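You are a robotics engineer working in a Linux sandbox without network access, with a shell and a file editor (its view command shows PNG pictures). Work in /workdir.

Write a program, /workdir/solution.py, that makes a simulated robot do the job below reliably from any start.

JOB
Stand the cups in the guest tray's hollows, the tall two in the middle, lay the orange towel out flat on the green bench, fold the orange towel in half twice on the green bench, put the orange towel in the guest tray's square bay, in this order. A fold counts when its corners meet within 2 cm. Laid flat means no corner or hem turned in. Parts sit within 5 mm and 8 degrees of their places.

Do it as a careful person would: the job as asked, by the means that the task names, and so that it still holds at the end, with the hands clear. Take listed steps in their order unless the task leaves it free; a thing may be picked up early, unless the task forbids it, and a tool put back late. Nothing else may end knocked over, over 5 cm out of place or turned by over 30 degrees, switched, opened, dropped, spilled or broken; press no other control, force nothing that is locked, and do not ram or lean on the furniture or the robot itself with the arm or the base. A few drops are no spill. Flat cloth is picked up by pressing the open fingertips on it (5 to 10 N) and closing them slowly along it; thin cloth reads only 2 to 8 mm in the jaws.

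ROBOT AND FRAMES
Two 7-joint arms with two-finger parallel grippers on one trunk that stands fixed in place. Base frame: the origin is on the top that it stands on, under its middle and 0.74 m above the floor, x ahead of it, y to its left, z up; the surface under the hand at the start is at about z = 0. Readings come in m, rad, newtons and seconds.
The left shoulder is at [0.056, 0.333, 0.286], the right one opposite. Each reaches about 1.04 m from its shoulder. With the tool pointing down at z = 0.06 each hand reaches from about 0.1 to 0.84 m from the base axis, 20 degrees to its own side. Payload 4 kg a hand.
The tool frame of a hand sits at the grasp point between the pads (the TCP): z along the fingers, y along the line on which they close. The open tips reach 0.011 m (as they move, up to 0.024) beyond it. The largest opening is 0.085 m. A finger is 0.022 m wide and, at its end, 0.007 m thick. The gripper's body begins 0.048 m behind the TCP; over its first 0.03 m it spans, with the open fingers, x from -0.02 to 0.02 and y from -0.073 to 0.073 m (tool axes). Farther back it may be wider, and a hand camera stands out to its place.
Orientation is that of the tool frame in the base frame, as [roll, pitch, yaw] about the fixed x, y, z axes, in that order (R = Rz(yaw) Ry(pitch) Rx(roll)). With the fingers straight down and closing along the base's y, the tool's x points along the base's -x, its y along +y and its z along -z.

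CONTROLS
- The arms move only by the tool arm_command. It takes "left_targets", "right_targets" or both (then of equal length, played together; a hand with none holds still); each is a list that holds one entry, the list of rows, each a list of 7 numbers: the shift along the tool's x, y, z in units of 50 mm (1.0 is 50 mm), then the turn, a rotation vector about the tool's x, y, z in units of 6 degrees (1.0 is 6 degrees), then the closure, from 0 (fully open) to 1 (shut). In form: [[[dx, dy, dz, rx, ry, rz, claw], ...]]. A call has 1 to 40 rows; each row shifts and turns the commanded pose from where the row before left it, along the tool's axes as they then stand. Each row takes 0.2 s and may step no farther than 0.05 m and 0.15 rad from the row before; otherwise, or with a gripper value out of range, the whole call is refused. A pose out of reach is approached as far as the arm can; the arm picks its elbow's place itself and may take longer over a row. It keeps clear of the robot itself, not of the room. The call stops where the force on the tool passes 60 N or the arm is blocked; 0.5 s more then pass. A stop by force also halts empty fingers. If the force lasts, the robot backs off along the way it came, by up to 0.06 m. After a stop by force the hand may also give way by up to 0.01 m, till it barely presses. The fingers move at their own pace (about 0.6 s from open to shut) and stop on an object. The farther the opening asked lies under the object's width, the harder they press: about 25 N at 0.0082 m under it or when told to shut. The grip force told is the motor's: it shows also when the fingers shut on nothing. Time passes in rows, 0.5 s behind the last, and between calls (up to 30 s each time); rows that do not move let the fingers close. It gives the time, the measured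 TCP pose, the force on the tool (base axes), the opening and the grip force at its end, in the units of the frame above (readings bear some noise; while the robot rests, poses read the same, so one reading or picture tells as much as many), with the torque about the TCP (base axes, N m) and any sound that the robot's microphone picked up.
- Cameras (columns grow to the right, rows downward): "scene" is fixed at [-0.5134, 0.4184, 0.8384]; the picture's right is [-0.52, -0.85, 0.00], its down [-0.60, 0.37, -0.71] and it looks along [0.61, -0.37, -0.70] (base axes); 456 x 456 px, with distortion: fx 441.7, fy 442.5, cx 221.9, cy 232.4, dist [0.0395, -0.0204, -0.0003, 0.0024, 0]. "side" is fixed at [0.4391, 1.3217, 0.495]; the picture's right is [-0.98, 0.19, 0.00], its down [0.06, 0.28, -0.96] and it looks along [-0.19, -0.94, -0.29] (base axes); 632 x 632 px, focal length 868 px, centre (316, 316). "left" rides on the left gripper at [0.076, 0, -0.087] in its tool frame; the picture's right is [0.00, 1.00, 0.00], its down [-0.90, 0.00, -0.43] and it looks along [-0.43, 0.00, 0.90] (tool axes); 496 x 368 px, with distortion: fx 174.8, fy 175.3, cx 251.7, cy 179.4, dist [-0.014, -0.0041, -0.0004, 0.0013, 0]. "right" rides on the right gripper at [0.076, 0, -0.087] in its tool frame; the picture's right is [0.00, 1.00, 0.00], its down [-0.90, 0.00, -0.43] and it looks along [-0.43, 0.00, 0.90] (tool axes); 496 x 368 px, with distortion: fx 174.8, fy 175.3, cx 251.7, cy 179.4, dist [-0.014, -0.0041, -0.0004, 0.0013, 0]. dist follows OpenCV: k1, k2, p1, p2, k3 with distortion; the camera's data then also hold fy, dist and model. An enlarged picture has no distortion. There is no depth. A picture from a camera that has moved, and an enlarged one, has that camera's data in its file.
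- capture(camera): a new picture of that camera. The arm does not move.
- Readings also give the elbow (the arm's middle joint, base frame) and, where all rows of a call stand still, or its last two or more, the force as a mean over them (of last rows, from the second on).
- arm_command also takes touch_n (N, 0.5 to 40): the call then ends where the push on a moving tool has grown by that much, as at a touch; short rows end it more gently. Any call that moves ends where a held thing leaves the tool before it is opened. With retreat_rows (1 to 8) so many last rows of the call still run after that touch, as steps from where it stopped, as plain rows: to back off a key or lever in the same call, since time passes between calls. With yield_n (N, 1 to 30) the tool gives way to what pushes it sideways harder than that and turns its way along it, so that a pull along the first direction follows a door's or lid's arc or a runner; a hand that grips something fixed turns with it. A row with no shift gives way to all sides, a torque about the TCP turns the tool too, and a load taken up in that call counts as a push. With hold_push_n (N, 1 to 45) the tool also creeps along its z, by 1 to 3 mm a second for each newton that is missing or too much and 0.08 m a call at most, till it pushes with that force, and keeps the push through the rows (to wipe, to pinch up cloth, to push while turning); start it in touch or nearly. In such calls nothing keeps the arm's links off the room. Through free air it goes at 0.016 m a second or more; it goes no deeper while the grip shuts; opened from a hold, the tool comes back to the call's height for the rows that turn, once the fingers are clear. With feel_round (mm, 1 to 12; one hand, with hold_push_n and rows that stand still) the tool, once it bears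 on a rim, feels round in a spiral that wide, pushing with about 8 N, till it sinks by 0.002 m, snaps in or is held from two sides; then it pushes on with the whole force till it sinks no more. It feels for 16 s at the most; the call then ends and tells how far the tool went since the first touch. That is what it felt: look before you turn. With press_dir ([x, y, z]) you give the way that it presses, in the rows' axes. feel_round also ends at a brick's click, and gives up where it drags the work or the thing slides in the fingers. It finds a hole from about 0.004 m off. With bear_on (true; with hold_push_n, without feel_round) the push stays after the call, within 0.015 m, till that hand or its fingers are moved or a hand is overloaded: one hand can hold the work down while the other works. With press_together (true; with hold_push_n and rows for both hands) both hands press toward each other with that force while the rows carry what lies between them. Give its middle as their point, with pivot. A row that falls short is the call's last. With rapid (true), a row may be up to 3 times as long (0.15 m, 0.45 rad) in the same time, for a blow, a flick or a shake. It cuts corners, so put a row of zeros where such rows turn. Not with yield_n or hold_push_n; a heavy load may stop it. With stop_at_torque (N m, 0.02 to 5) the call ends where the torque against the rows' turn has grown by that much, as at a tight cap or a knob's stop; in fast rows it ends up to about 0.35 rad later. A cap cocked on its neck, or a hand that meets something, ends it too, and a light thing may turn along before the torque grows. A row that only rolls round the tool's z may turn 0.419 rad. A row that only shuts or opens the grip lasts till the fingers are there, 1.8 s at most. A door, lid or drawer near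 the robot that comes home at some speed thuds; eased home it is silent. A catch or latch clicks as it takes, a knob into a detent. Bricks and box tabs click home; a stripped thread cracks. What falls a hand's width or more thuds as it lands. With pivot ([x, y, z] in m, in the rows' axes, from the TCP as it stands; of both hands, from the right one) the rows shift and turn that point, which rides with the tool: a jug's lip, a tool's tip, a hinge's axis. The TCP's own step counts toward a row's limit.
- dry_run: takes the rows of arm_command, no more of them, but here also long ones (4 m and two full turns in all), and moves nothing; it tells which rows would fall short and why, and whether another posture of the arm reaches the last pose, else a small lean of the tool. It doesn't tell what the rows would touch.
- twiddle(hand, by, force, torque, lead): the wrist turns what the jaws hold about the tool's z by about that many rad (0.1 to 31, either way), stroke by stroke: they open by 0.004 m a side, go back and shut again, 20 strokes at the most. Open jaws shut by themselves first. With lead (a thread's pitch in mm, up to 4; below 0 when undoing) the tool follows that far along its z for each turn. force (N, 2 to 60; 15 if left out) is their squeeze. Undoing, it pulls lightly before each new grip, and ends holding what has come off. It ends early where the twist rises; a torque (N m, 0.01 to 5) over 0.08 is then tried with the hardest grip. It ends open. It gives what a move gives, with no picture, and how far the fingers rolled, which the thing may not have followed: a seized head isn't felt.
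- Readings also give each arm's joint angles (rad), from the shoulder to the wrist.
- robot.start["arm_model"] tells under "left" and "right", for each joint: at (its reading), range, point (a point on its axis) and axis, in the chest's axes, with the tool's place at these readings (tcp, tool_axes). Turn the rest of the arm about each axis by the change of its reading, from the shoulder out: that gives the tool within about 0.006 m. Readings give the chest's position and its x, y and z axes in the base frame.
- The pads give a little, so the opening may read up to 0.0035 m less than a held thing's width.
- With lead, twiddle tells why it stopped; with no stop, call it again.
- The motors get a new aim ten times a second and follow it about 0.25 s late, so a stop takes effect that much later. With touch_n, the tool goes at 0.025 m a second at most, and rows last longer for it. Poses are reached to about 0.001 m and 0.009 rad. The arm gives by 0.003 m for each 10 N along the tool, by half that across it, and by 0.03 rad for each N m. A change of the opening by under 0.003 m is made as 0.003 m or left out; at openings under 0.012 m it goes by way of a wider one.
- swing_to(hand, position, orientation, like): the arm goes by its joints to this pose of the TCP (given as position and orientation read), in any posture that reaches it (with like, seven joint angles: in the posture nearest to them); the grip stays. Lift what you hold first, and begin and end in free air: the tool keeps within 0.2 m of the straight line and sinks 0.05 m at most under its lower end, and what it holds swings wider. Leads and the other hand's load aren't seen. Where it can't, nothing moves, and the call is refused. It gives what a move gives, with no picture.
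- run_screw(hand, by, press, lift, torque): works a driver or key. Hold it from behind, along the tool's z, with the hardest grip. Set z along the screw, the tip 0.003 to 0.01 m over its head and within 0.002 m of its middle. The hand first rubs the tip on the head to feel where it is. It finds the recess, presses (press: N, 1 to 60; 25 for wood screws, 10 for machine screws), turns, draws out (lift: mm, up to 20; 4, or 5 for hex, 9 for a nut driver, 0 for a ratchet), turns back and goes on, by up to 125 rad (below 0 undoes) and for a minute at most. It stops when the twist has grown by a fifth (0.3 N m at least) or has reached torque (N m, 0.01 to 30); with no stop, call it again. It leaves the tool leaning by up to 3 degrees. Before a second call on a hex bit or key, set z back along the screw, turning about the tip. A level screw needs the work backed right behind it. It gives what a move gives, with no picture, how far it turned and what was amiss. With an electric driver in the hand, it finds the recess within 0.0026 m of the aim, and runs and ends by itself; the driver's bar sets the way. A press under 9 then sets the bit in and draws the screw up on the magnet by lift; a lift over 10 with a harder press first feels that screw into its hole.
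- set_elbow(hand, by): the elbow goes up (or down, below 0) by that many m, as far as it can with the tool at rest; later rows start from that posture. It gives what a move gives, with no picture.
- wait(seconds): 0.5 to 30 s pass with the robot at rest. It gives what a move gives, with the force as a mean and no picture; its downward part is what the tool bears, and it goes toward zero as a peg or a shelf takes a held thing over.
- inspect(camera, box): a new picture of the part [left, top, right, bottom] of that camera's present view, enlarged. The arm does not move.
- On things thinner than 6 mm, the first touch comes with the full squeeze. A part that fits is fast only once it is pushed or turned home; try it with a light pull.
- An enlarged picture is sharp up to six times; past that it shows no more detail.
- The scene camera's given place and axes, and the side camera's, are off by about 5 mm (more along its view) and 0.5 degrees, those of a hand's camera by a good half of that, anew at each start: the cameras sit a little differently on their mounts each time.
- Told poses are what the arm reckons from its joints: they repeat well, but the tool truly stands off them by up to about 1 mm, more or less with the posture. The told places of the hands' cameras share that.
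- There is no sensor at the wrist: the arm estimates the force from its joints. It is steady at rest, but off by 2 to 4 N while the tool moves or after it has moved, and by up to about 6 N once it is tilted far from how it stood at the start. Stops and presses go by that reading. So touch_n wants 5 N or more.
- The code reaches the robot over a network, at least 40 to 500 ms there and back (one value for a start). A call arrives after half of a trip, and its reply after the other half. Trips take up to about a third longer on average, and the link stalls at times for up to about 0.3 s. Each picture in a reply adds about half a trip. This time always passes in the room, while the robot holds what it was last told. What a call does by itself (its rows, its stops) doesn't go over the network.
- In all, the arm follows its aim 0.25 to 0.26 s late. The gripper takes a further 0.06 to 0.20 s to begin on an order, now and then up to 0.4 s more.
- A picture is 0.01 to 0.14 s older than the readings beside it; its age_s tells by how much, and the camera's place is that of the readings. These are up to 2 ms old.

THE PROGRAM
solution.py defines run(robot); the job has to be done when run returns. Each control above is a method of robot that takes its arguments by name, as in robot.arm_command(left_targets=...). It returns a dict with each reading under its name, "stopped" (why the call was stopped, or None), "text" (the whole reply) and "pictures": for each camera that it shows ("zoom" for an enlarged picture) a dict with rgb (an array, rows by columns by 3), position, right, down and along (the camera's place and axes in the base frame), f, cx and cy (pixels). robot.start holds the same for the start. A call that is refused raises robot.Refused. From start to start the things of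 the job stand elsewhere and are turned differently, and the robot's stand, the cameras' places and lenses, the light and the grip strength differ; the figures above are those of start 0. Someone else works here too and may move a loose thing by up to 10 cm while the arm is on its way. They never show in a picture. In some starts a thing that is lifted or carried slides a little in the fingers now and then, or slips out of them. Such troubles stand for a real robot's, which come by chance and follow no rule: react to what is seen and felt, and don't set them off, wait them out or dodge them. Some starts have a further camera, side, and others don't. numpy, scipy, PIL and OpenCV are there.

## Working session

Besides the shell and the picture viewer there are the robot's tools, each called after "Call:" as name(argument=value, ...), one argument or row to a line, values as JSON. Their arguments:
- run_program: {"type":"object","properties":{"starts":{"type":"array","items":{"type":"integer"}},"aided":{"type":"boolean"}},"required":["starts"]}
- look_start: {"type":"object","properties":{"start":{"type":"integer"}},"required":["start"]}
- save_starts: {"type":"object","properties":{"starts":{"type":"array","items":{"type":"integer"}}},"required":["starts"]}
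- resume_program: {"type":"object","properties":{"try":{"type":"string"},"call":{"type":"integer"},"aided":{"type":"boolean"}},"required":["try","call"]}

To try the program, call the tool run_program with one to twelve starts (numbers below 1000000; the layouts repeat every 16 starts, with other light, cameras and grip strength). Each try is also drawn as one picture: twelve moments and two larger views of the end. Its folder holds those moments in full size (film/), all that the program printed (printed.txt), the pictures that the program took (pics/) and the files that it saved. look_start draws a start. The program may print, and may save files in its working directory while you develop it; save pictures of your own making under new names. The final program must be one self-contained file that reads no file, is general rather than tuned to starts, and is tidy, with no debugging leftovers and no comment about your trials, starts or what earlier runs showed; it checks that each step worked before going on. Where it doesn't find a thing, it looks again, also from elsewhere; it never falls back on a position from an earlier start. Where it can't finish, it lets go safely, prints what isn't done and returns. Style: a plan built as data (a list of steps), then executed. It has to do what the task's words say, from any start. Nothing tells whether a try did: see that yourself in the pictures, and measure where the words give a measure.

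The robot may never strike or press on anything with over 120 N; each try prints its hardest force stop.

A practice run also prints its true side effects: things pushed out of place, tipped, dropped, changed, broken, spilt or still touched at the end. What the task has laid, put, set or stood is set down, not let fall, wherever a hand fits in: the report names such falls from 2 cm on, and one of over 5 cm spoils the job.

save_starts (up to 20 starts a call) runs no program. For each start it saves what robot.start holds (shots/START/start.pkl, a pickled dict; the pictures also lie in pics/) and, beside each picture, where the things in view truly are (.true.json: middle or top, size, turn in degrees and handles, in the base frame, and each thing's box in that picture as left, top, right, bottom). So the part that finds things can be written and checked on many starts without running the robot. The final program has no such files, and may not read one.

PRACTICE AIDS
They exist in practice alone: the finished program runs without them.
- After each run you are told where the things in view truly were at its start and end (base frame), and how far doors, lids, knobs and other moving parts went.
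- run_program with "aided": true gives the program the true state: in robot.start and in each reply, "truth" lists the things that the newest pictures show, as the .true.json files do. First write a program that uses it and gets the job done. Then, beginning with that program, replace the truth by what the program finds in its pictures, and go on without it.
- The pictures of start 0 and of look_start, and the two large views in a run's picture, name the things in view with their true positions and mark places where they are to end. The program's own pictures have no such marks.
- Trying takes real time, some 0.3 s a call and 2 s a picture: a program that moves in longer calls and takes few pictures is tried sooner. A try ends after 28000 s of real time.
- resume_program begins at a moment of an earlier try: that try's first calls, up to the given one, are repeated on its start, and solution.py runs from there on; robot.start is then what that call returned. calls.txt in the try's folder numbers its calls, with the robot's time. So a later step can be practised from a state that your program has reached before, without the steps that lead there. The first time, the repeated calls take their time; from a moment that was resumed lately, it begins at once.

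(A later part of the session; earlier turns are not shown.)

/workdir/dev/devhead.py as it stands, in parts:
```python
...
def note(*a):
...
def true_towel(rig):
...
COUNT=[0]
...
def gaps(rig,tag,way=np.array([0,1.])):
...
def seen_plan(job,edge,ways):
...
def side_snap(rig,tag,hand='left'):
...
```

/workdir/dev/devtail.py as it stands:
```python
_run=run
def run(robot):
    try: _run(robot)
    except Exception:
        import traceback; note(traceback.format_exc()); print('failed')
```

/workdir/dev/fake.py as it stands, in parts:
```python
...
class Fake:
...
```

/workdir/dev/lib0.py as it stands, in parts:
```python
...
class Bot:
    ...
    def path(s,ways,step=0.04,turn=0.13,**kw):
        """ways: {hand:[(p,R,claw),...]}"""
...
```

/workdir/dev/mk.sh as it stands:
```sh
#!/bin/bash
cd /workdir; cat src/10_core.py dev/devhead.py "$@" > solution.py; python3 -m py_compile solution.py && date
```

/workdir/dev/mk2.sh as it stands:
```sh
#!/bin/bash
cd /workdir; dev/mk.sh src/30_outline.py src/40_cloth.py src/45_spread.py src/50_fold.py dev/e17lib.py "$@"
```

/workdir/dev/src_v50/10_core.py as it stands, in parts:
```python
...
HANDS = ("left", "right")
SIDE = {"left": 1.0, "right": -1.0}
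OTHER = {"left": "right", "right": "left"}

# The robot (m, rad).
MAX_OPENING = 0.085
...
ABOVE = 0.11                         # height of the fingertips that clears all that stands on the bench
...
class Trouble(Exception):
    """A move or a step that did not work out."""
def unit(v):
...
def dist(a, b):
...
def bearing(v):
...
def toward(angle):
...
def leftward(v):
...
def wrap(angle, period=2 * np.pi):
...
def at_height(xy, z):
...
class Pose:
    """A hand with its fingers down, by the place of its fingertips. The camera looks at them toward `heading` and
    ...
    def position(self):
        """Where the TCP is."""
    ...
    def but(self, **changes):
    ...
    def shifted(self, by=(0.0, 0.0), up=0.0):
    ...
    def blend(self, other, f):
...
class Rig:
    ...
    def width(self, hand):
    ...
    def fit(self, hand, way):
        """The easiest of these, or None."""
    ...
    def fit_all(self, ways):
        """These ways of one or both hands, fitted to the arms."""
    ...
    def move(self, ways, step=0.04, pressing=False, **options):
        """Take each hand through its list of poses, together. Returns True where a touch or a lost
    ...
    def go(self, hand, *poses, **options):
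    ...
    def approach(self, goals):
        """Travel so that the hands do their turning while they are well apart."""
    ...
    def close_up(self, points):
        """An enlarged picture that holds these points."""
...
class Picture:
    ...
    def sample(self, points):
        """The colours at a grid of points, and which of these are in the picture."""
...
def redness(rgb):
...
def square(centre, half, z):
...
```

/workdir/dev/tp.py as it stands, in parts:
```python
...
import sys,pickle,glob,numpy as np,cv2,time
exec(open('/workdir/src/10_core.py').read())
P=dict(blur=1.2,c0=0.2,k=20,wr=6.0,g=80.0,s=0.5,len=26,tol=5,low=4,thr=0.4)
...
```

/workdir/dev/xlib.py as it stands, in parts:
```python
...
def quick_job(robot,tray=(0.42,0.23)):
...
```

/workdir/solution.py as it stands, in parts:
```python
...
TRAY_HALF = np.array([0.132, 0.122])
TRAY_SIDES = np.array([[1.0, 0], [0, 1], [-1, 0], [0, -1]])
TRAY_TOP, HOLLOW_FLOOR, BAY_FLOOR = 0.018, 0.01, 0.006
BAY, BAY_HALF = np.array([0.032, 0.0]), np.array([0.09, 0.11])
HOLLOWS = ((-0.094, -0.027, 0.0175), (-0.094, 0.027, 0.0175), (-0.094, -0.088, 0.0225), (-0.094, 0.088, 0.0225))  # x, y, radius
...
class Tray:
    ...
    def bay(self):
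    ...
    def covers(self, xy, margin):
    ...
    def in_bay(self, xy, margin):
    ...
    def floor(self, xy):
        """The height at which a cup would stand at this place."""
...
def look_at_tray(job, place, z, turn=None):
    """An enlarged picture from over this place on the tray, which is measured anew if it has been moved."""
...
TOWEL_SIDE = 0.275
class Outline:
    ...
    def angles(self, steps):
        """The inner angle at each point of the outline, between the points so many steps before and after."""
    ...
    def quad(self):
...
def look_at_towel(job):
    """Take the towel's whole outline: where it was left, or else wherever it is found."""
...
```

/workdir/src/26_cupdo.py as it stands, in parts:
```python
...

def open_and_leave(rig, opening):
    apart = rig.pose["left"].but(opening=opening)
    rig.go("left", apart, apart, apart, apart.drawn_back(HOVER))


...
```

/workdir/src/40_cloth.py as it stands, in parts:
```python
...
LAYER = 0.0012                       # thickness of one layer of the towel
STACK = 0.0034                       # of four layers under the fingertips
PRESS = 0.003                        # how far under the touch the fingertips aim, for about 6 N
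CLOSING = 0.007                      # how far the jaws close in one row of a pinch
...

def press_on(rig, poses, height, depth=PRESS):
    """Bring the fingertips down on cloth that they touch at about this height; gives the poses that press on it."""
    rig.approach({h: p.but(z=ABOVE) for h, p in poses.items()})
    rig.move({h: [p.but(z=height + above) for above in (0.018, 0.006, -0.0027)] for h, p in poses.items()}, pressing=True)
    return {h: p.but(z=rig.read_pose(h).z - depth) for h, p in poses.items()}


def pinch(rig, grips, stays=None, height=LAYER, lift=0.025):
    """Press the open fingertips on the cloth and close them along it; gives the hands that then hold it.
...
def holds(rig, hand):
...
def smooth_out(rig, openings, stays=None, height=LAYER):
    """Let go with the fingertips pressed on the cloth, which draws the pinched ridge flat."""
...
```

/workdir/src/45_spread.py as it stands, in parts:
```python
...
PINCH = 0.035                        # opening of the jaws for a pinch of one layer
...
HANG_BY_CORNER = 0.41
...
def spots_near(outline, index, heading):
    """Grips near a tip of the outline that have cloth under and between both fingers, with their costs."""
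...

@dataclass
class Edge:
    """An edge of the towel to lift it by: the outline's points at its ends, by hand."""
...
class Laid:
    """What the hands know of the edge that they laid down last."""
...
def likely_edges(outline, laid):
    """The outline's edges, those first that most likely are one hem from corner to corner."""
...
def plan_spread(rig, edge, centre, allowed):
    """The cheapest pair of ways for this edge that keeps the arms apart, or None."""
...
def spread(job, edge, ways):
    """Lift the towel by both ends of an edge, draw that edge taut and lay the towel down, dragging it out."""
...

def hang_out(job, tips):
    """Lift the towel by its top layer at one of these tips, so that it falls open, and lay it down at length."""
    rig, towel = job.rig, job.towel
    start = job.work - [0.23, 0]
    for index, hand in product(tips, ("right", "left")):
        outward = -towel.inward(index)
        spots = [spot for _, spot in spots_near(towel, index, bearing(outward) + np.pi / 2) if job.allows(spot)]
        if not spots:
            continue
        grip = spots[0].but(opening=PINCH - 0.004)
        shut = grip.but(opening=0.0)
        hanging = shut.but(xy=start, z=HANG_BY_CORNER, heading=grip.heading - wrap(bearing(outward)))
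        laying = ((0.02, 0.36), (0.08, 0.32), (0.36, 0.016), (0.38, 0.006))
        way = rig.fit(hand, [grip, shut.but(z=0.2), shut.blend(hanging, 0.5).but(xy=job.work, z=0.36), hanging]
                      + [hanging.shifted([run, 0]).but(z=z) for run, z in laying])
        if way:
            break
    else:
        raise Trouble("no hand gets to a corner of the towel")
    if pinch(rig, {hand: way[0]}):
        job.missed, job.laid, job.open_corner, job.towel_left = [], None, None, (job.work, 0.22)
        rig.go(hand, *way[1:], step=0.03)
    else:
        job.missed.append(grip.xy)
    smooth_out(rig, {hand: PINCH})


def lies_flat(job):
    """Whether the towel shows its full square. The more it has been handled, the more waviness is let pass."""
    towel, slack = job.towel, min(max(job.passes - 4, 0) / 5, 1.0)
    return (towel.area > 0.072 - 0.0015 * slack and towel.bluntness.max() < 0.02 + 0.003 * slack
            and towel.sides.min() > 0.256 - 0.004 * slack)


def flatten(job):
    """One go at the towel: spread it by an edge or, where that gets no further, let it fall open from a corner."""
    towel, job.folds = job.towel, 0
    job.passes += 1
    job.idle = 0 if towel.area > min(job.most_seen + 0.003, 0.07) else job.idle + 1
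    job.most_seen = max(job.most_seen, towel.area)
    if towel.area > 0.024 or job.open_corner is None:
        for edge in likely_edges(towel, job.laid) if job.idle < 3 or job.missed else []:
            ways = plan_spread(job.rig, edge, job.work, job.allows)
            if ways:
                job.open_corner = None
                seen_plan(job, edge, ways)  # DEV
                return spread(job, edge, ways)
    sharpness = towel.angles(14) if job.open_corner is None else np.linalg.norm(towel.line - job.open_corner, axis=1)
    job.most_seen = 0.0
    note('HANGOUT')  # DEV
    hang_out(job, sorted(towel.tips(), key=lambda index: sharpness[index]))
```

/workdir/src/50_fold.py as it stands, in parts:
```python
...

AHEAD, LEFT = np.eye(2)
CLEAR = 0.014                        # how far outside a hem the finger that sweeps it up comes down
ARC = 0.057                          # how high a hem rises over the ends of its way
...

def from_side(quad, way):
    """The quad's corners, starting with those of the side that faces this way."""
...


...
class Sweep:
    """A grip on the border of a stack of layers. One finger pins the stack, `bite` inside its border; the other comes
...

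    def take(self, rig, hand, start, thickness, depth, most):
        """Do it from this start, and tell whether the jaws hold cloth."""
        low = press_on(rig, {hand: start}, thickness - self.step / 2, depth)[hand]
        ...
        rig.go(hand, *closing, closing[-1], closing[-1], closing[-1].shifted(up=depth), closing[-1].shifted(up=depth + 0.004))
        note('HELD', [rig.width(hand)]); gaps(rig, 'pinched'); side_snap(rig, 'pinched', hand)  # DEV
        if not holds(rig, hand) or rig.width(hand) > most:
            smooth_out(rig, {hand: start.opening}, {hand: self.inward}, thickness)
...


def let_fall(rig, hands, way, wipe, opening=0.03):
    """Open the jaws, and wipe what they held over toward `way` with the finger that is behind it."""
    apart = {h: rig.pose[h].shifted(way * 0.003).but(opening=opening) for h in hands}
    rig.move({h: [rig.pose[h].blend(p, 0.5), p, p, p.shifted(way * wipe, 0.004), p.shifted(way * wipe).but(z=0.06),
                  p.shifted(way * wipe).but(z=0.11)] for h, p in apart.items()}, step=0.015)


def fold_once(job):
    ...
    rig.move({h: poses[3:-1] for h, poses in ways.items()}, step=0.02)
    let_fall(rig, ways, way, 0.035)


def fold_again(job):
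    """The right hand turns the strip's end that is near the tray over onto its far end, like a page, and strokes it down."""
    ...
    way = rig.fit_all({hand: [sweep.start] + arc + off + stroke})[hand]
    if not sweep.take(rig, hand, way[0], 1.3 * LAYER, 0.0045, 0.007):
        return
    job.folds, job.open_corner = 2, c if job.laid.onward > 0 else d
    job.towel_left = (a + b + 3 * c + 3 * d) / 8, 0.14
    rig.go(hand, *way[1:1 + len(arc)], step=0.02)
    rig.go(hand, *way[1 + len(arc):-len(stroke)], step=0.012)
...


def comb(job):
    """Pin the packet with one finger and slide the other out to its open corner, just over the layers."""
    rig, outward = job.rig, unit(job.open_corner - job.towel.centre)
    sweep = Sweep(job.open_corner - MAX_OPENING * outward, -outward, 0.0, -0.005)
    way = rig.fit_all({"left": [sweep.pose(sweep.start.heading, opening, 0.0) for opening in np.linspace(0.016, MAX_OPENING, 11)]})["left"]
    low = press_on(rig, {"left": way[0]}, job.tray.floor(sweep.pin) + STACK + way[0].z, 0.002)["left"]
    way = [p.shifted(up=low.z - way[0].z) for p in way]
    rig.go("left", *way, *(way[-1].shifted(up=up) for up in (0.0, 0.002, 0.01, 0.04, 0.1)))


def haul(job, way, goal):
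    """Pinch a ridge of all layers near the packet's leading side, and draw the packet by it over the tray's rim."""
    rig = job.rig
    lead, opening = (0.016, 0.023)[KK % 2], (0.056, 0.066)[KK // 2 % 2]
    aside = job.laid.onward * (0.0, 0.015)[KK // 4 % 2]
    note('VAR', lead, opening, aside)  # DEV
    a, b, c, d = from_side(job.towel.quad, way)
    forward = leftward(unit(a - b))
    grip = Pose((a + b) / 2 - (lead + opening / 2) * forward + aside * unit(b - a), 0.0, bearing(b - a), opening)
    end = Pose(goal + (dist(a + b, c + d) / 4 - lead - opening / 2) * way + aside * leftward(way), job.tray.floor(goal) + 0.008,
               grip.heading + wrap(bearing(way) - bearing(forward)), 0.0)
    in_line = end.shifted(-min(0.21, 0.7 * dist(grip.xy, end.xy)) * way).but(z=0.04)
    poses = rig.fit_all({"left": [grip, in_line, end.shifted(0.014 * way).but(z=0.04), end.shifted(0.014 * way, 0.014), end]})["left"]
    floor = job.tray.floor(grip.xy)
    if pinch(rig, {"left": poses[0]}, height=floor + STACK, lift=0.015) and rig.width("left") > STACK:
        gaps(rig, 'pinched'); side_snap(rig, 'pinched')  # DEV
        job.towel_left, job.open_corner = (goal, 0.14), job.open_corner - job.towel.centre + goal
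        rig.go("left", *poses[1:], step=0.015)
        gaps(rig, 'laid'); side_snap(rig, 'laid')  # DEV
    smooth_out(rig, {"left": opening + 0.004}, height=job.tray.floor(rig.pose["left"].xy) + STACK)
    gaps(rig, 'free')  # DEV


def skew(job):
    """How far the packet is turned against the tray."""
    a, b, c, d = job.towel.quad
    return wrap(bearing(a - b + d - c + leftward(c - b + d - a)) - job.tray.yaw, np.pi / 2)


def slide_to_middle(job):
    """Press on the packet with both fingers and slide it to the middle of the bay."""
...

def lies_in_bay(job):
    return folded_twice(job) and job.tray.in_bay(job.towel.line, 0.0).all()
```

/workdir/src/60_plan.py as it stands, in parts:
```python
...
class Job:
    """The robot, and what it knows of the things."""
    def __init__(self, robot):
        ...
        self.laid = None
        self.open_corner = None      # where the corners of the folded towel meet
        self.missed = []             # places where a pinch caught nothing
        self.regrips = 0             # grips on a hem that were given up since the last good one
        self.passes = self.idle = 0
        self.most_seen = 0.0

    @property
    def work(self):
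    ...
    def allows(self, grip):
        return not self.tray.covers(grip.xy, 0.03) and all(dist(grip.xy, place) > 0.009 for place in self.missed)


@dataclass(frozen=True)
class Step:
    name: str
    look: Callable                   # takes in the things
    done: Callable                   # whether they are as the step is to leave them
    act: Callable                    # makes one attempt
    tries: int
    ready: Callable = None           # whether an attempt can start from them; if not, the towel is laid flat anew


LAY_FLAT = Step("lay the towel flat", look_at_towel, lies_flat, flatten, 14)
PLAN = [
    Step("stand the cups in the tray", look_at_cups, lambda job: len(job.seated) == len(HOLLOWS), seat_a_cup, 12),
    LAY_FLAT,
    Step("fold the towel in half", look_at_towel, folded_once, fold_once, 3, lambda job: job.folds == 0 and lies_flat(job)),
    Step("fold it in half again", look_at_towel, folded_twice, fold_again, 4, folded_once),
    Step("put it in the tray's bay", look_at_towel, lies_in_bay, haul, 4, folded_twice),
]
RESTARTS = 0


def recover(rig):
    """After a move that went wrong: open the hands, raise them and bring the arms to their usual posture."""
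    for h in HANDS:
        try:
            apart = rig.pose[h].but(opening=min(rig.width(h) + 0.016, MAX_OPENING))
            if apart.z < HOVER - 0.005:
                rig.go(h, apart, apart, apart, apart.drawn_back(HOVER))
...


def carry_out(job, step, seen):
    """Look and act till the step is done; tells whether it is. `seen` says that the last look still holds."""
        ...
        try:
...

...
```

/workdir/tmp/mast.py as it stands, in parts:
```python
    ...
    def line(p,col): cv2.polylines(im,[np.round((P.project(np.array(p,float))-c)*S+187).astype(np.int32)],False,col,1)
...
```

```bash
cd /workdir; cp -r src dev/src_v55; cat > src/48_corners.py <<'EOF'

# ---------------------------------------------------------------- seeing where a folded towel's corners meet

TIP_CELL, TIP_CELLS = 0.00025, 260   # the views in which tips are sought: size of a cell, cells to each side
CORNER_VIEWS = ((0.0, -0.04), (-0.5, 0.07), (0.0, 0.07), (0.5, 0.07))  # turn from the diagonal, distance outside


def from_side(quad, way):
    """The quad's corners, starting with those of the side that faces this way."""
    return np.roll(quad, -np.argmax((quad + np.roll(quad, -1, 0)) @ way), 0)


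def open_corners(job):
    """The corners of the folded towel at which its own corners meet, each with the two axes that lead inward."""
    a, b, c, d = from_side(job.towel.quad, -job.laid.onward * AHEAD)
    along = unit(b - a + c - d)
    corners = [(a, np.array([along, leftward(along)])), (b, np.array([-along, leftward(along)]))]
    return sorted(corners, key=lambda corner: corner[0] @ LEFT)[:3 - job.folds]


def corner_pictures(rig, corner, axes, floor):
    """Enlarged pictures of a corner, from above and from aslant outside."""
    inward, pictures = bearing(axes.sum(axis=0)), []
    for turn, outside in CORNER_VIEWS:
        pose = Pose(corner - outside * toward(inward + turn), 0.075, inward + turn)
        fits = [fit for fit in rig.fits("left", [pose]) if np.cos(fit[1][0].heading - inward) > 0]
        if fits:
            pose = min(fits, key=lambda fit: fit[0])[1][0]
            if pictures and abs(pose.heading - rig.pose["left"].heading) < 2:
                rig.go("left", pose)
            else:
                rig.approach({"left": pose})
            pictures.append(rig.close_up(square(corner + 0.02 * toward(inward), 0.045, floor + 0.008)))
    if len(pictures) < 2:
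        raise Trouble("the camera does not get to the towel's corner")
    return pictures


def tip_scores(picture, corner, axes, z):
    """For each cell of a view on the plane at height z, how clearly two hems run inward from it along these axes."""
    steps = TIP_CELL * np.arange(-TIP_CELLS, TIP_CELLS + 1)
    rgb, seen = picture.sample(at_height(corner + np.stack(np.meshgrid(steps, steps, indexing="ij"), axis=-1) @ axes, z))
    rgb = cv2.GaussianBlur(rgb, (0, 0), P['blur'])
    light, red = np.log(rgb[..., 0] + P['k']), redness(rgb)
    cloth = np.clip((red - np.median(red[340:420, 340:420]) + P['c0']) / 0.1, 0, 1) * seen
    rays = []
    for axis in (0, 1):
        rise = np.tanh(np.gradient(light, axis=axis) / TIP_CELL / P['g']) * np.roll(cloth, -3, axis)
        border = np.tanh(P['wr'] * np.gradient(cv2.GaussianBlur(cloth, (0, 0), 1), axis=axis))
        hem = np.float32(np.where(border > 0.3, np.maximum(border, rise), rise))
        kernels = []
        for slope in np.linspace(-P['s'], P['s'], 7):
            kernel = np.zeros((81, 81), np.float32)
            run = np.arange(2, P['len'])
            kernel[40 + np.round(slope * run).astype(int), 40 + run] = 1 / len(run)
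            kernels.append(kernel.T if axis else kernel)
        rays.append(np.max([cv2.filter2D(hem, -1, kernel) for kernel in kernels], axis=0))
    return np.minimum(*rays)


def see_tips(pictures, corner, axes, floor):
    """The places, along these axes and over the floor, where all pictures show a tip of cloth."""
    z = floor + 0.008
    grid = 0.001 * np.stack(np.meshgrid(np.arange(-20, 41), np.arange(-20, 41), np.arange(0, 34), indexing="ij"), axis=-1)
    places = np.concatenate([corner + grid[..., :2] @ axes, floor + grid[..., 2:]], axis=-1)
    scores = []
    for picture in pictures:
        rays = places - picture.position
        cells = ((picture.position + rays * (z - picture.position[2]) / rays[..., 2:])[..., :2] - corner) @ axes.T / TIP_CELL
        field = ndimage.maximum_filter(tip_scores(picture, corner, axes, z), P['tol'])
        scores.append(ndimage.map_coordinates(cv2.GaussianBlur(field, (0, 0), P['b2']), np.moveaxis(cells + TIP_CELLS, -1, 0), order=1))
    score = np.mean(scores, axis=0)
    peaks = (score == ndimage.maximum_filter(score, (5, 5, 9))) & (score > P['thr'])
    P['scores'] = np.sort(score[peaks])[::-1]
    return grid[peaks][np.argsort(-score[peaks])[:P['most']]]


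def look_at_corners(job):
    """Take the tips of the towel's corners, at each place where they are to meet."""
    floor, job.tips = job.tray.floor(job.towel.centre), []
    for corner, axes in open_corners(job):
        pictures = corner_pictures(job.rig, corner, axes, floor)
        job.tips.append(see_tips(pictures, corner, axes, floor))
        seen_tips(job, pictures, corner, axes, floor)  # DEV


def gap_between(tips):
    return np.linalg.norm(tips[:, None] - tips, axis=-1).max() if len(tips) else np.inf
P = dict(blur=1.2, c0=0.2, k=20, wr=6.0, g=80.0, s=0.5, len=26, tol=5, b2=1.5, thr=0.82, most=4)
EOF
python3 - <<'EOF'
s=open('src/50_fold.py').read()
s=s.replace("AHEAD, LEFT = np.eye(2)\n","")
a=s.index("def from_side"); b=s.index("@dataclass\nclass Sweep"); s=s[:a]+s[b:]
s=s.replace('''def let_fall(rig, hands, way, wipe, opening=0.03):
    """Open the jaws, and wipe what they held over toward `way` with the finger that is behind it."""
    apart = {h: rig.pose[h].shifted(way * 0.003).but(opening=opening) for h in hands}
    rig.move({h: [rig.pose[h].blend(p, 0.5), p, p, p.shifted(way * wipe, 0.004), p.shifted(way * wipe).but(z=0.06),
                  p.shifted(way * wipe).but(z=0.11)] for h, p in apart.items()}, step=0.015)
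''','''def wipe_over(rig, way):
    """Open both hands, and wipe the ridge that they held over toward `way` with the fingers that are behind it."""
    ways = {}
    for h in HANDS:
        apart = rig.pose[h].shifted(0.003 * way).but(opening=0.03)
        wiped = apart.shifted(0.035 * way, 0.004)
        ways[h] = [rig.pose[h].blend(apart, 0.5), apart, apart, wiped, wiped.but(z=0.06), wiped.but(z=ABOVE)]
    rig.move(ways, step=0.015)
''')
s=s.replace("let_fall(rig, ways, way, 0.035)","wipe_over(rig, way)")
s=s.replace('''    job.folds, job.open_corner = 2, c if job.laid.onward > 0 else d
    job.towel_left = (a + b + 3 * c + 3 * d) / 8, 0.14
''','''    job.folds, job.towel_left = 2, ((a + b + 3 * c + 3 * d) / 8, 0.14)
''')
a=s.index("def comb(job)")
s=s[:a]+'''def comb(job):
    """Pin the towel with one finger and slide the other out to the corner that gapes most, just over the layers."""
    rig, (corner, axes) = job.rig, open_corners(job)[np.argmax([gap_between(tips) for tips in job.tips])]
    inward = unit(axes.sum(axis=0))
    sweep = Sweep(corner + MAX_OPENING * inward, inward, 0.0, -0.005)
    way = rig.fit_all({"left": [sweep.pose(sweep.start.heading, opening, 0.0) for opening in np.linspace(0.016, MAX_OPENING, 11)]})["left"]
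    low = press_on(rig, {"left": way[0]}, stack_height(job) + way[0].z, 0.002)["left"]
    way = [p.shifted(up=low.z - way[0].z) for p in way]
    rig.go("left", *way, *(way[-1].shifted(up=up) for up in (0.0, 0.002, 0.01, 0.04, 0.1)))
    note('VAR comb')  # DEV


def has_size(towel, length, width):
    """Whether the outline is about a rectangle of this size."""
    excess = np.sort(np.linalg.norm(towel.quad - np.roll(towel.quad, 1, 0), axis=1)) - [width, width, length, length]
    return excess.min() > -0.016 and excess.max() < 0.022


def folded_once(job):
    return job.folds == 1 and has_size(job.towel, TOWEL_SIDE, TOWEL_SIDE / 2)


def folded_twice(job):
    return job.folds == 2 and has_size(job.towel, TOWEL_SIDE / 2, TOWEL_SIDE / 2)


def corners_meet(job):
    return all(gap_between(tips) < 0.0185 for tips in job.tips)


# ---------------------------------------------------------------- putting the towel in the bay

def lies_in_bay(job):
    return folded_twice(job) and job.tray.in_bay(job.towel.line, 0.004).all()


def carry_to_bay(job):
    """Take the packet by its fold and draw it over the tray's rim into the bay."""
    rig, bite, aside = job.rig, 0.029, job.laid.onward * 0.025
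    way = max(TRAY_SIDES @ job.tray.axes, key=lambda side: side @ LEFT)
    a, b, c, d = from_side(job.towel.quad, way)
    sweep = Sweep((a + b) / 2 + aside * unit(b - a), leftward(unit(b - a)), bite, 2 * LAYER)
    lifted = Pose(sweep.pin + 0.02 * way, 0.015, sweep.start.heading, 0.0)
    end = Pose(job.tray.bay + way * (dist(a + b, c + d) / 4 - bite + 0.012) + 0.8 * aside * leftward(way), BAY_FLOOR + 0.01,
               lifted.heading + wrap(bearing(-way) - bearing(sweep.inward)), 0.0)
    rim = (end.xy - job.tray.centre) @ way + TRAY_HALF[1]
    over = [end.shifted(-way * run).but(z=z) for run, z in ((rim + 0.04, 0.04), (rim - 0.03, 0.04), (0.03, 0.028), (0, end.z))]
    apart = end.shifted(way * 0.012).but(opening=0.04)
    off = [end.blend(apart, 0.5), apart, apart, apart, apart.shifted(up=0.02), apart.shifted(up=0.08)]
    poses = rig.fit_all({"left": [sweep.start, lifted] + over + off})["left"]
    if sweep.take(rig, "left", poses[0], 2.7 * LAYER, 0.004, (0.003, 0.012)):
        job.towel_left = job.tray.bay, 0.14
        rig.go("left", *poses[1:], step=0.015)


def skew(job):
    """How far the packet is turned against the tray."""
    a, b, c, d = job.towel.quad
    return wrap(bearing(a - b + d - c + leftward(c - b + d - a)) - job.tray.yaw, np.pi / 2)


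def lies_square(job):
    return dist(job.towel.quad.mean(axis=0), job.tray.bay) < 0.0035 and abs(skew(job)) < np.radians(4)


def slide_to_middle(job):
    """Press on the packet with both fingers and slide it to the middle of the bay."""
    rig, middle = job.rig, job.towel.quad.mean(axis=0)
    start = Pose(middle, 0.0, job.tray.yaw + np.pi / 2, 0.07)
    start, end = rig.fit_all({"left": [start, start.but(xy=job.tray.bay, heading=start.heading - skew(job))]})["left"]
    low = press_on(rig, {"left": start}, stack_height(job) + 0.001, 0.001)["left"]
    job.towel_left = job.tray.bay, 0.14
    rig.go("left", low, *(end.but(z=low.z + up) for up in (0.0, 0.0, 0.004)), step=0.005)
    rig.go("left", end.but(z=ABOVE))
    note('VAR slide')  # DEV


def brush(job):
    """Stroke lightly over the packet's fold toward its hems, which rolls the upper layers that way."""
    rig = job.rig
    a, b, c, d = from_side(job.towel.quad, LEFT)
    inward = leftward(unit(b - a))
    height, opening, aside = (0.013, 0.01)[KK % 2], (0.07, 0.03)[KK // 2 % 2], (0.0, 0.03)[KK // 2 % 2]
    note('VAR brush', height, opening, aside)  # DEV
    stroke = [Pose((a + b) / 2 + run * inward + job.laid.onward * aside * unit(b - a), BAY_FLOOR + z, bearing(inward), opening)
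              for run, z in ((-0.019, ABOVE), (-0.019, 0.035), (-0.019, 0.014), (-0.008, height), (0.028, height),
                             (0.044, height + 0.008), (0.044, 0.04), (0.044, ABOVE))]
    stroke = rig.fit_all({"left": stroke})["left"]
    rig.approach({"left": stroke[0]})
    rig.go("left", *stroke[1:], step=0.012)


def square_up(job):
    """Set right what is most amiss with the packet in the bay."""
    tips = job.tips[0]
    if corners_meet(job) or not len(tips):
        return slide_to_middle(job)
    short = tips[tips[:, 2].argmax(), 0] - tips[:, 0].min()
    brush(job) if short > 0.009 else comb(job)
'''
s=s.replace('''    def take(self, rig, hand, start, thickness, depth, most):
        """Do it from this start, and tell whether the jaws hold cloth."""''','''    def take(self, rig, hand, start, thickness, depth, widths):
        """Do it from this start, and tell whether the jaws hold cloth within this range of widths."""''')
s=s.replace("if not holds(rig, hand) or rig.width(hand) > most:","if not widths[0] < rig.width(hand) < widths[1]:")
s=s.replace("1.3 * LAYER, 0.0045, 0.007)","1.3 * LAYER, 0.0045, (0.0015, 0.007))")
s=s.replace("gaps(rig, 'pinched'); side_snap(rig, 'pinched', hand)","gaps(rig, 'pinched')")
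open('src/50_fold.py','w').write(s)

s=open('src/10_core.py').read()
s=s.replace('''OTHER = {"left": "right", "right": "left"}
''','''OTHER = {"left": "right", "right": "left"}
AHEAD, LEFT = np.eye(2)
''')
open('src/10_core.py','w').write(s)

s=open('src/40_cloth.py').read()
s=s.replace("STACK = 0.0034                       # of four layers under the fingertips\n","STACKS = (LAYER, 0.002, 0.0034)      # of the towel under the fingertips, by the number of its folds\n")
s=s.replace('''def press_on(''','''def stack_height(job):
    return job.tray.floor(job.towel.centre) + STACKS[job.folds]


def press_on(''')
open('src/40_cloth.py','w').write(s)

s=open('src/45_spread.py').read()
a=s.index("def hang_out"); b=s.index("def lies_flat")
s=s[:a]+'''def hang_out(job, tips):
    """Lift the towel by its top layer at one of these tips, so that it falls open, and lay it down at length."""
    rig, towel = job.rig, job.towel
    for index, hand in product(tips, ("right", "left")):
        outward = -towel.inward(index)
        spots = [spot for _, spot in spots_near(towel, index, bearing(outward) + np.pi / 2) if job.allows(spot)]
        if not spots:
            continue
        grip = spots[0].but(opening=PINCH - 0.004)
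        shut = grip.but(opening=0.0)
        hanging = shut.but(xy=job.work - 0.2 * AHEAD, z=HANG_BY_CORNER, heading=grip.heading - wrap(bearing(outward)))
        laying = ((0.02, 0.36), (0.08, 0.32), (0.35, 0.016), (0.37, 0.006))
        way = rig.fit(hand, [grip, shut.but(z=0.2), shut.blend(hanging, 0.5).but(xy=job.work, z=0.36), hanging]
                      + [hanging.shifted(run * AHEAD).but(z=z) for run, z in laying])
        if way:
            break
    else:
        raise Trouble("no hand gets to a corner of the towel")
    height = job.tray.floor(grip.xy) + STACKS[job.folds]
    if not pinch(rig, {hand: way[0]}, height=height):
        job.missed.append(grip.xy)
        return smooth_out(rig, {hand: PINCH}, height=height)
    job.missed, job.laid, job.towel_left = [], None, (job.work, 0.22)
    job.folds, job.most_seen = 0, 0.0
    rig.go(hand, *way[1:], step=0.03)
    smooth_out(rig, {hand: PINCH})


'''+s[b:]
a=s.index("def flatten")
s=s[:a]+'''def flatten(job):
    """One go at the towel: spread it by an edge or, where it is folded or that gets no further, hang it out by a corner."""
    towel = job.towel
    if job.folds or job.tray.covers(towel.line, 0.0).any():
        job.passes = 0
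        corner = open_corners(job)[0][0] if job.folds else job.work - LEFT
        note('HANGOUT')  # DEV
        return hang_out(job, sorted(towel.tips(), key=lambda index: dist(towel.line[index], corner)))
    job.passes += 1
    job.idle = 0 if towel.area > min(job.most_seen + 0.003, 0.07) else job.idle + 1
    job.most_seen = max(job.most_seen, towel.area)
    for edge in likely_edges(towel, job.laid) if job.idle < 3 or job.missed else []:
        ways = plan_spread(job.rig, edge, job.work, job.allows)
        if ways:
            seen_plan(job, edge, ways)  # DEV
            return spread(job, edge, ways)
    note('HANGOUT')  # DEV
    hang_out(job, sorted(towel.tips(), key=towel.angles(14).item))
'''
s=s.replace("    return (towel.area > 0.072 -","    return (not job.folds and towel.area > 0.072 -")
open('src/45_spread.py','w').write(s)

s=open('src/60_plan.py').read()
s=s.replace('''        self.open_corner = None      # where the corners of the folded towel meet
''','''        self.tips = []               # of its corners, for each place where they are to meet
''').replace('''        self.regrips = 0             # grips on a hem that were given up since the last good one
''','').replace('''        self.most_seen = 0.0
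''','''        self.most_seen = 0.0
        self.looks = set()           # those that still hold
''')
s=s.replace('''        return not self.tray.covers(grip.xy, 0.03) and all(dist(grip.xy, place) > 0.009 for place in self.missed)
''','''        """Whether a pinch may be tried here."""
        has_room = self.tray.in_bay(grip.xy, -0.028) or not self.tray.covers(grip.xy, 0.03)
        return has_room and all(dist(grip.xy, place) > 0.009 for place in self.missed)
''')
a=s.index("@dataclass(frozen=True)\nclass Step"); b=s.index("def recover")
s=s[:a]+'''@dataclass(frozen=True)
class Step:
    name: str
    looks: tuple                     # take in the things
    done: Callable                   # whether they are as the step is to leave them
    act: Callable                    # makes one attempt
    tries: int
    ready: Callable = None           # whether an attempt can start from them; if not, the towel is laid flat anew


TOWEL, CORNERS = (look_at_towel,), (look_at_towel, look_at_corners)
LAY_FLAT = Step("lay the towel flat", TOWEL, lies_flat, flatten, 16)
PLAN = [
    Step("stand the cups in the tray", (look_at_cups,), cups_are_seated, seat_a_cup, 12),
    LAY_FLAT,
    Step("fold the towel in half", TOWEL, folded_once, fold_once, 3, lies_flat),
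    Step("bring the first fold's corners together", CORNERS, corners_meet, comb, 1, folded_once),
    Step("fold the towel in half again", TOWEL, folded_twice, fold_again, 4, folded_once),
    Step("bring the second fold's corners together", CORNERS, corners_meet, comb, 1, folded_twice),
    Step("put the towel in the tray's bay", (look_at_bay, look_at_towel), lies_in_bay, carry_to_bay, 4, waits_on_bench),
    Step("square the towel up in the bay", CORNERS, lambda job: lies_square(job) and corners_meet(job), square_up, 5, lies_in_bay),
    Step("see that the cups still stand in the tray", (look_at_cups,), cups_are_seated, seat_a_cup, 3),
]
RESTARTS = 1


'''+s[b:]
a=s.index("def carry_out")
s=s[:a]+'''def carry_out(job, step):
    """Look and act till the step is done; tells whether it is."""
    for tries_left in range(step.tries, -1, -1):
        try:
            for look in step.looks:
                if look not in job.looks:
                    look(job)
                    job.looks.add(look)
            if step.done(job):
                return True
            if not tries_left or step.ready and not step.ready(job):
                return False
            job.looks.clear()
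            step.act(job)
        except Trouble as trouble:
            print(f"{step.name}: {trouble}")
            note('TROUBLE', step.name, trouble)  # DEV
            job.looks.clear()
            recover(job.rig)
    return False


def run(robot):
    job = Job(robot)
    recover(job.rig)
    index, restarts = 0, RESTARTS
    while index < len(PLAN):
        step = PLAN[index]
        if carry_out(job, step):
            note('DONE', step.name)  # DEV
            index += 1
        elif step.ready and restarts:
            print(f"could not {step.name}; starting over with the towel")
            note('RESTART', step.name)  # DEV
            index, restarts = PLAN.index(LAY_FLAT), restarts - 1
        elif step.done is corners_meet:  # DEV
            index += 1  # DEV
        else:
            break
    recover(job.rig)
    print("not done: " + "; ".join(step.name for step in PLAN[index:]) if index < len(PLAN) else "done")
'''
open('src/60_plan.py','w').write(s)

s=open('src/26_cupdo.py').read()
s=s.replace('''def open_and_leave''','''def cups_are_seated(job):
    return len(job.seated) == len(HOLLOWS)


def open_and_leave''')
open('src/26_cupdo.py','w').write(s)
s=open('src/50_fold.py').read()
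s=s.replace('''def lies_in_bay(job):''','''def look_at_bay(job):
    look_at_tray(job, BAY, 0.24)


def waits_on_bench(job):
    return folded_twice(job) and not job.tray.covers(job.towel.line, 0.0).any()


def lies_in_bay(job):''')
open('src/50_fold.py','w').write(s)
s=open('dev/devhead.py').read()
s+='''
def seen_tips(job,pictures,corner,axes,floor):
    COUNT[0]+=1; t=true_towel(job.rig); tag='bay' if floor>0 else f'fold{job.folds}'
    pickle.dump(dict(views=[dict(p.data) for p in pictures],truth=t,corner=corner,axes=axes,z=floor,mount=job.rig.mount,folds=job.folds,quad=job.towel.quad),open(f'c{COUNT[0]:02d}_{tag}.pkl','wb'))
    tips=job.tips[-1]; s=''
    if t:
        C=np.array(t['own_corners']); C=np.column_stack([(C[:,:2]-corner)@axes.T,C[:,2]-floor]); C=C[np.argsort(np.linalg.norm(C,axis=1))][:2*job.folds]; C=C[np.argsort(C[:,2])]
        s=f'true {1000*gap_between(C):.0f}/{1000*gap_between(C[:,:2]):.0f} {np.round(1000*C).astype(int).tolist()}'
    note('TIPS',tag,len(pictures),f'est {1000*gap_between(tips):.0f}',np.round(1000*tips[np.argsort(tips[:,2])]).astype(int),s)
'''
open('dev/devhead.py','w').write(s)
EOF
cat > dev/fk9.py <<'EOF'
import sys,os,glob; sys.path[:0]=['/workdir','/workdir/dev']; os.chdir('/workdir/tmp')
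import solution as S,fake,numpy as np
S.see_tips=lambda *a:np.array([[0,0,0.001],[0.02,0,0.01]])
for k,on in ((10,-1),(0,1),(9,-1),(9,1),(6,1),(6,-1),(11,-1),(1,1),(3,-1)):
    open('log.txt','w').close(); S.KK=k
    V=lambda t:sorted(glob.glob(f'/workdir/runs/041_start{k}/v*_{t}.pkl'))
    tray={9:(0.37,0.38),6:(0.37,0.23),11:(0.42,0.28)}.get(k,(0.42,0.23))
    F=fake.Fake(k,[]); job=S.quick_job(F,tray)
    def see(tag,folds,spot):
        F.views=V(tag)[:1]*30; job.folds=folds; job.towel_left=spot,0.18; job.laid=S.Laid(job.work,on,False); S.look_at_towel(job)
    see('fold1',1,job.work); S.look_at_corners(job); S.comb(job); S.fold_again(job); job.folds=1; S.flatten(job)
    see('fold2',2,job.work-[0,0.07]); S.look_at_corners(job); S.comb(job); S.carry_to_bay(job); S.flatten(job)
    see('bay',2,job.tray.bay); S.look_at_corners(job); S.square_up(job); S.comb(job); S.slide_to_middle(job); S.flatten(job)
    L=open('log.txt').read().split('\n')
    print(k,on,[l.split()[2] for l in L if l.startswith('TIPS')],[ (l.count(''),) and [x for x in L[i+2].split('|')[1:3] if 'w0.031' in x or 'w0.004' in x][0][:28] for i,l in enumerate(L) if l.startswith('HANGOUT') and 0],[l for l in L if 'TROUB' in l],F.t)
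EOF
dev/mk3.sh dev/xlib.py; python3 dev/fk9.py
```

```text
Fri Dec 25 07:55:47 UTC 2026
10 -1 ['4', '4', '4', '4'] [] [] 212.80000000000013
0 1 ['4', '2', '4', '4'] [] [] 229.5000000000001
9 -1 ['4', '4', '4', '4'] [] [] 225.5000000000001
9 1 ['4', '4', '4', '4'] [] [] 234.6000000000001
6 1 ['4', '2', '4', '4'] [] [] 228.10000000000016
6 -1 ['4', '4', '4', '4'] [] [] 216.40000000000018
11 -1 ['4', '4', '4', '4'] [] [] 223.1000000000002
1 1 ['4', '2', '4', '4'] [] [] 228.60000000000014
3 -1 ['4', '4', '4', '4'] [] [] 224.70000000000016
```

```bash
cd /workdir && ls && wc -l src/*.py dev/*.py && cat dev/mk3.sh && ls runs | tail -20
```

```text
__pycache__
dev
pics
runs
shots
solution.py
src
start0
tmp
   486 src/10_core.py
   169 src/20_tray.py
    82 src/22_cups.py
   118 src/24_cupmove.py
   126 src/26_cupdo.py
   151 src/30_outline.py
    59 src/40_cloth.py
   195 src/45_spread.py
    89 src/48_corners.py
   207 src/50_fold.py
   110 src/60_plan.py
    36 dev/c1.py
     8 dev/callno.py
   329 dev/core_v1.py
    12 dev/cp1.py
    16 dev/cv.py
    21 dev/cz.py
    29 dev/cz2.py
    56 dev/devhead.py
     5 dev/devtail.py
    15 dev/e1.py
    59 dev/e10.py
    18 dev/e10head.py
    71 dev/e10lib.py
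    18 dev/e11.py
     6 dev/e12.py
     9 dev/e13.py
     6 dev/e14.py
    30 dev/e14lib.py
     8 dev/e15.py
    32 dev/e15lib.py
    67 dev/e16.py
    13 dev/e17.py
    38 dev/e17lib.py
    20 dev/e18.py
    31 dev/e19.py
    13 dev/e2.py
    12 dev/e20.py
    18 dev/e3.py
    26 dev/e4.py
    20 dev/e5.py
   107 dev/e6.py
    83 dev/e6lib.py
    39 dev/e7.py
   103 dev/e8.py
   112 dev/e9.py
    12 dev/f1.py
    17 dev/f1err.py
    31 dev/fake.py
     8 dev/fk.py
     7 dev/fk2.py
    16 dev/fk3.py
    12 dev/fk4.py
     6 dev/fk5.py
    10 dev/fk6.py
    10 dev/fk7.py
    11 dev/fk8.py
    15 dev/fk9.py
    15 dev/flat.py
    82 dev/fold_midline.py
    16 dev/gapchk.py
     8 dev/kmont.py
    89 dev/lib0.py
    18 dev/lost.py
    18 dev/lost2.py
    14 dev/mont.py
    16 dev/o9.py
    15 dev/off1.py
    12 dev/off2.py
    13 dev/off3.py
    13 dev/off4.py
    11 dev/off5.py
    22 dev/off6.py
     7 dev/off7.py
    10 dev/off8.py
    11 dev/pack.py
    12 dev/passes.py
     8 dev/pm.py
     8 dev/pm2.py
     8 dev/raw.py
    24 dev/rs.py
     9 dev/seq.py
    12 dev/slip.py
    22 dev/sum10.py
    18 dev/sum9.py
    12 dev/tail.py
    13 dev/tips.py
    28 dev/tp.py
    18 dev/trk.py
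    14 dev/x1.py
   111 dev/x10.py
    21 dev/x11.py
    47 dev/x12.py
    53 dev/x2.py
    27 dev/x3.py
     7 dev/x4.py
    31 dev/x5.py
   117 dev/x6.py
    40 dev/x7.py
    65 dev/x8.py
    20 dev/x9.py
    16 dev/xlib.py
  4584 total
#!/bin/bash
cd /workdir; dev/mk.sh src/[2-6]*.py "$@" dev/devtail.py; python3 -m pyflakes solution.py 2>/dev/null
049_start44
049_start46
049_start48
050_start10
051_start10
052_start10
053_start49
053_start50
053_start51
053_start52
053_start53
053_start54
053_start55
053_start56
053_start57
053_start61
053_start62
053_start63
054_start10
055_start10
```

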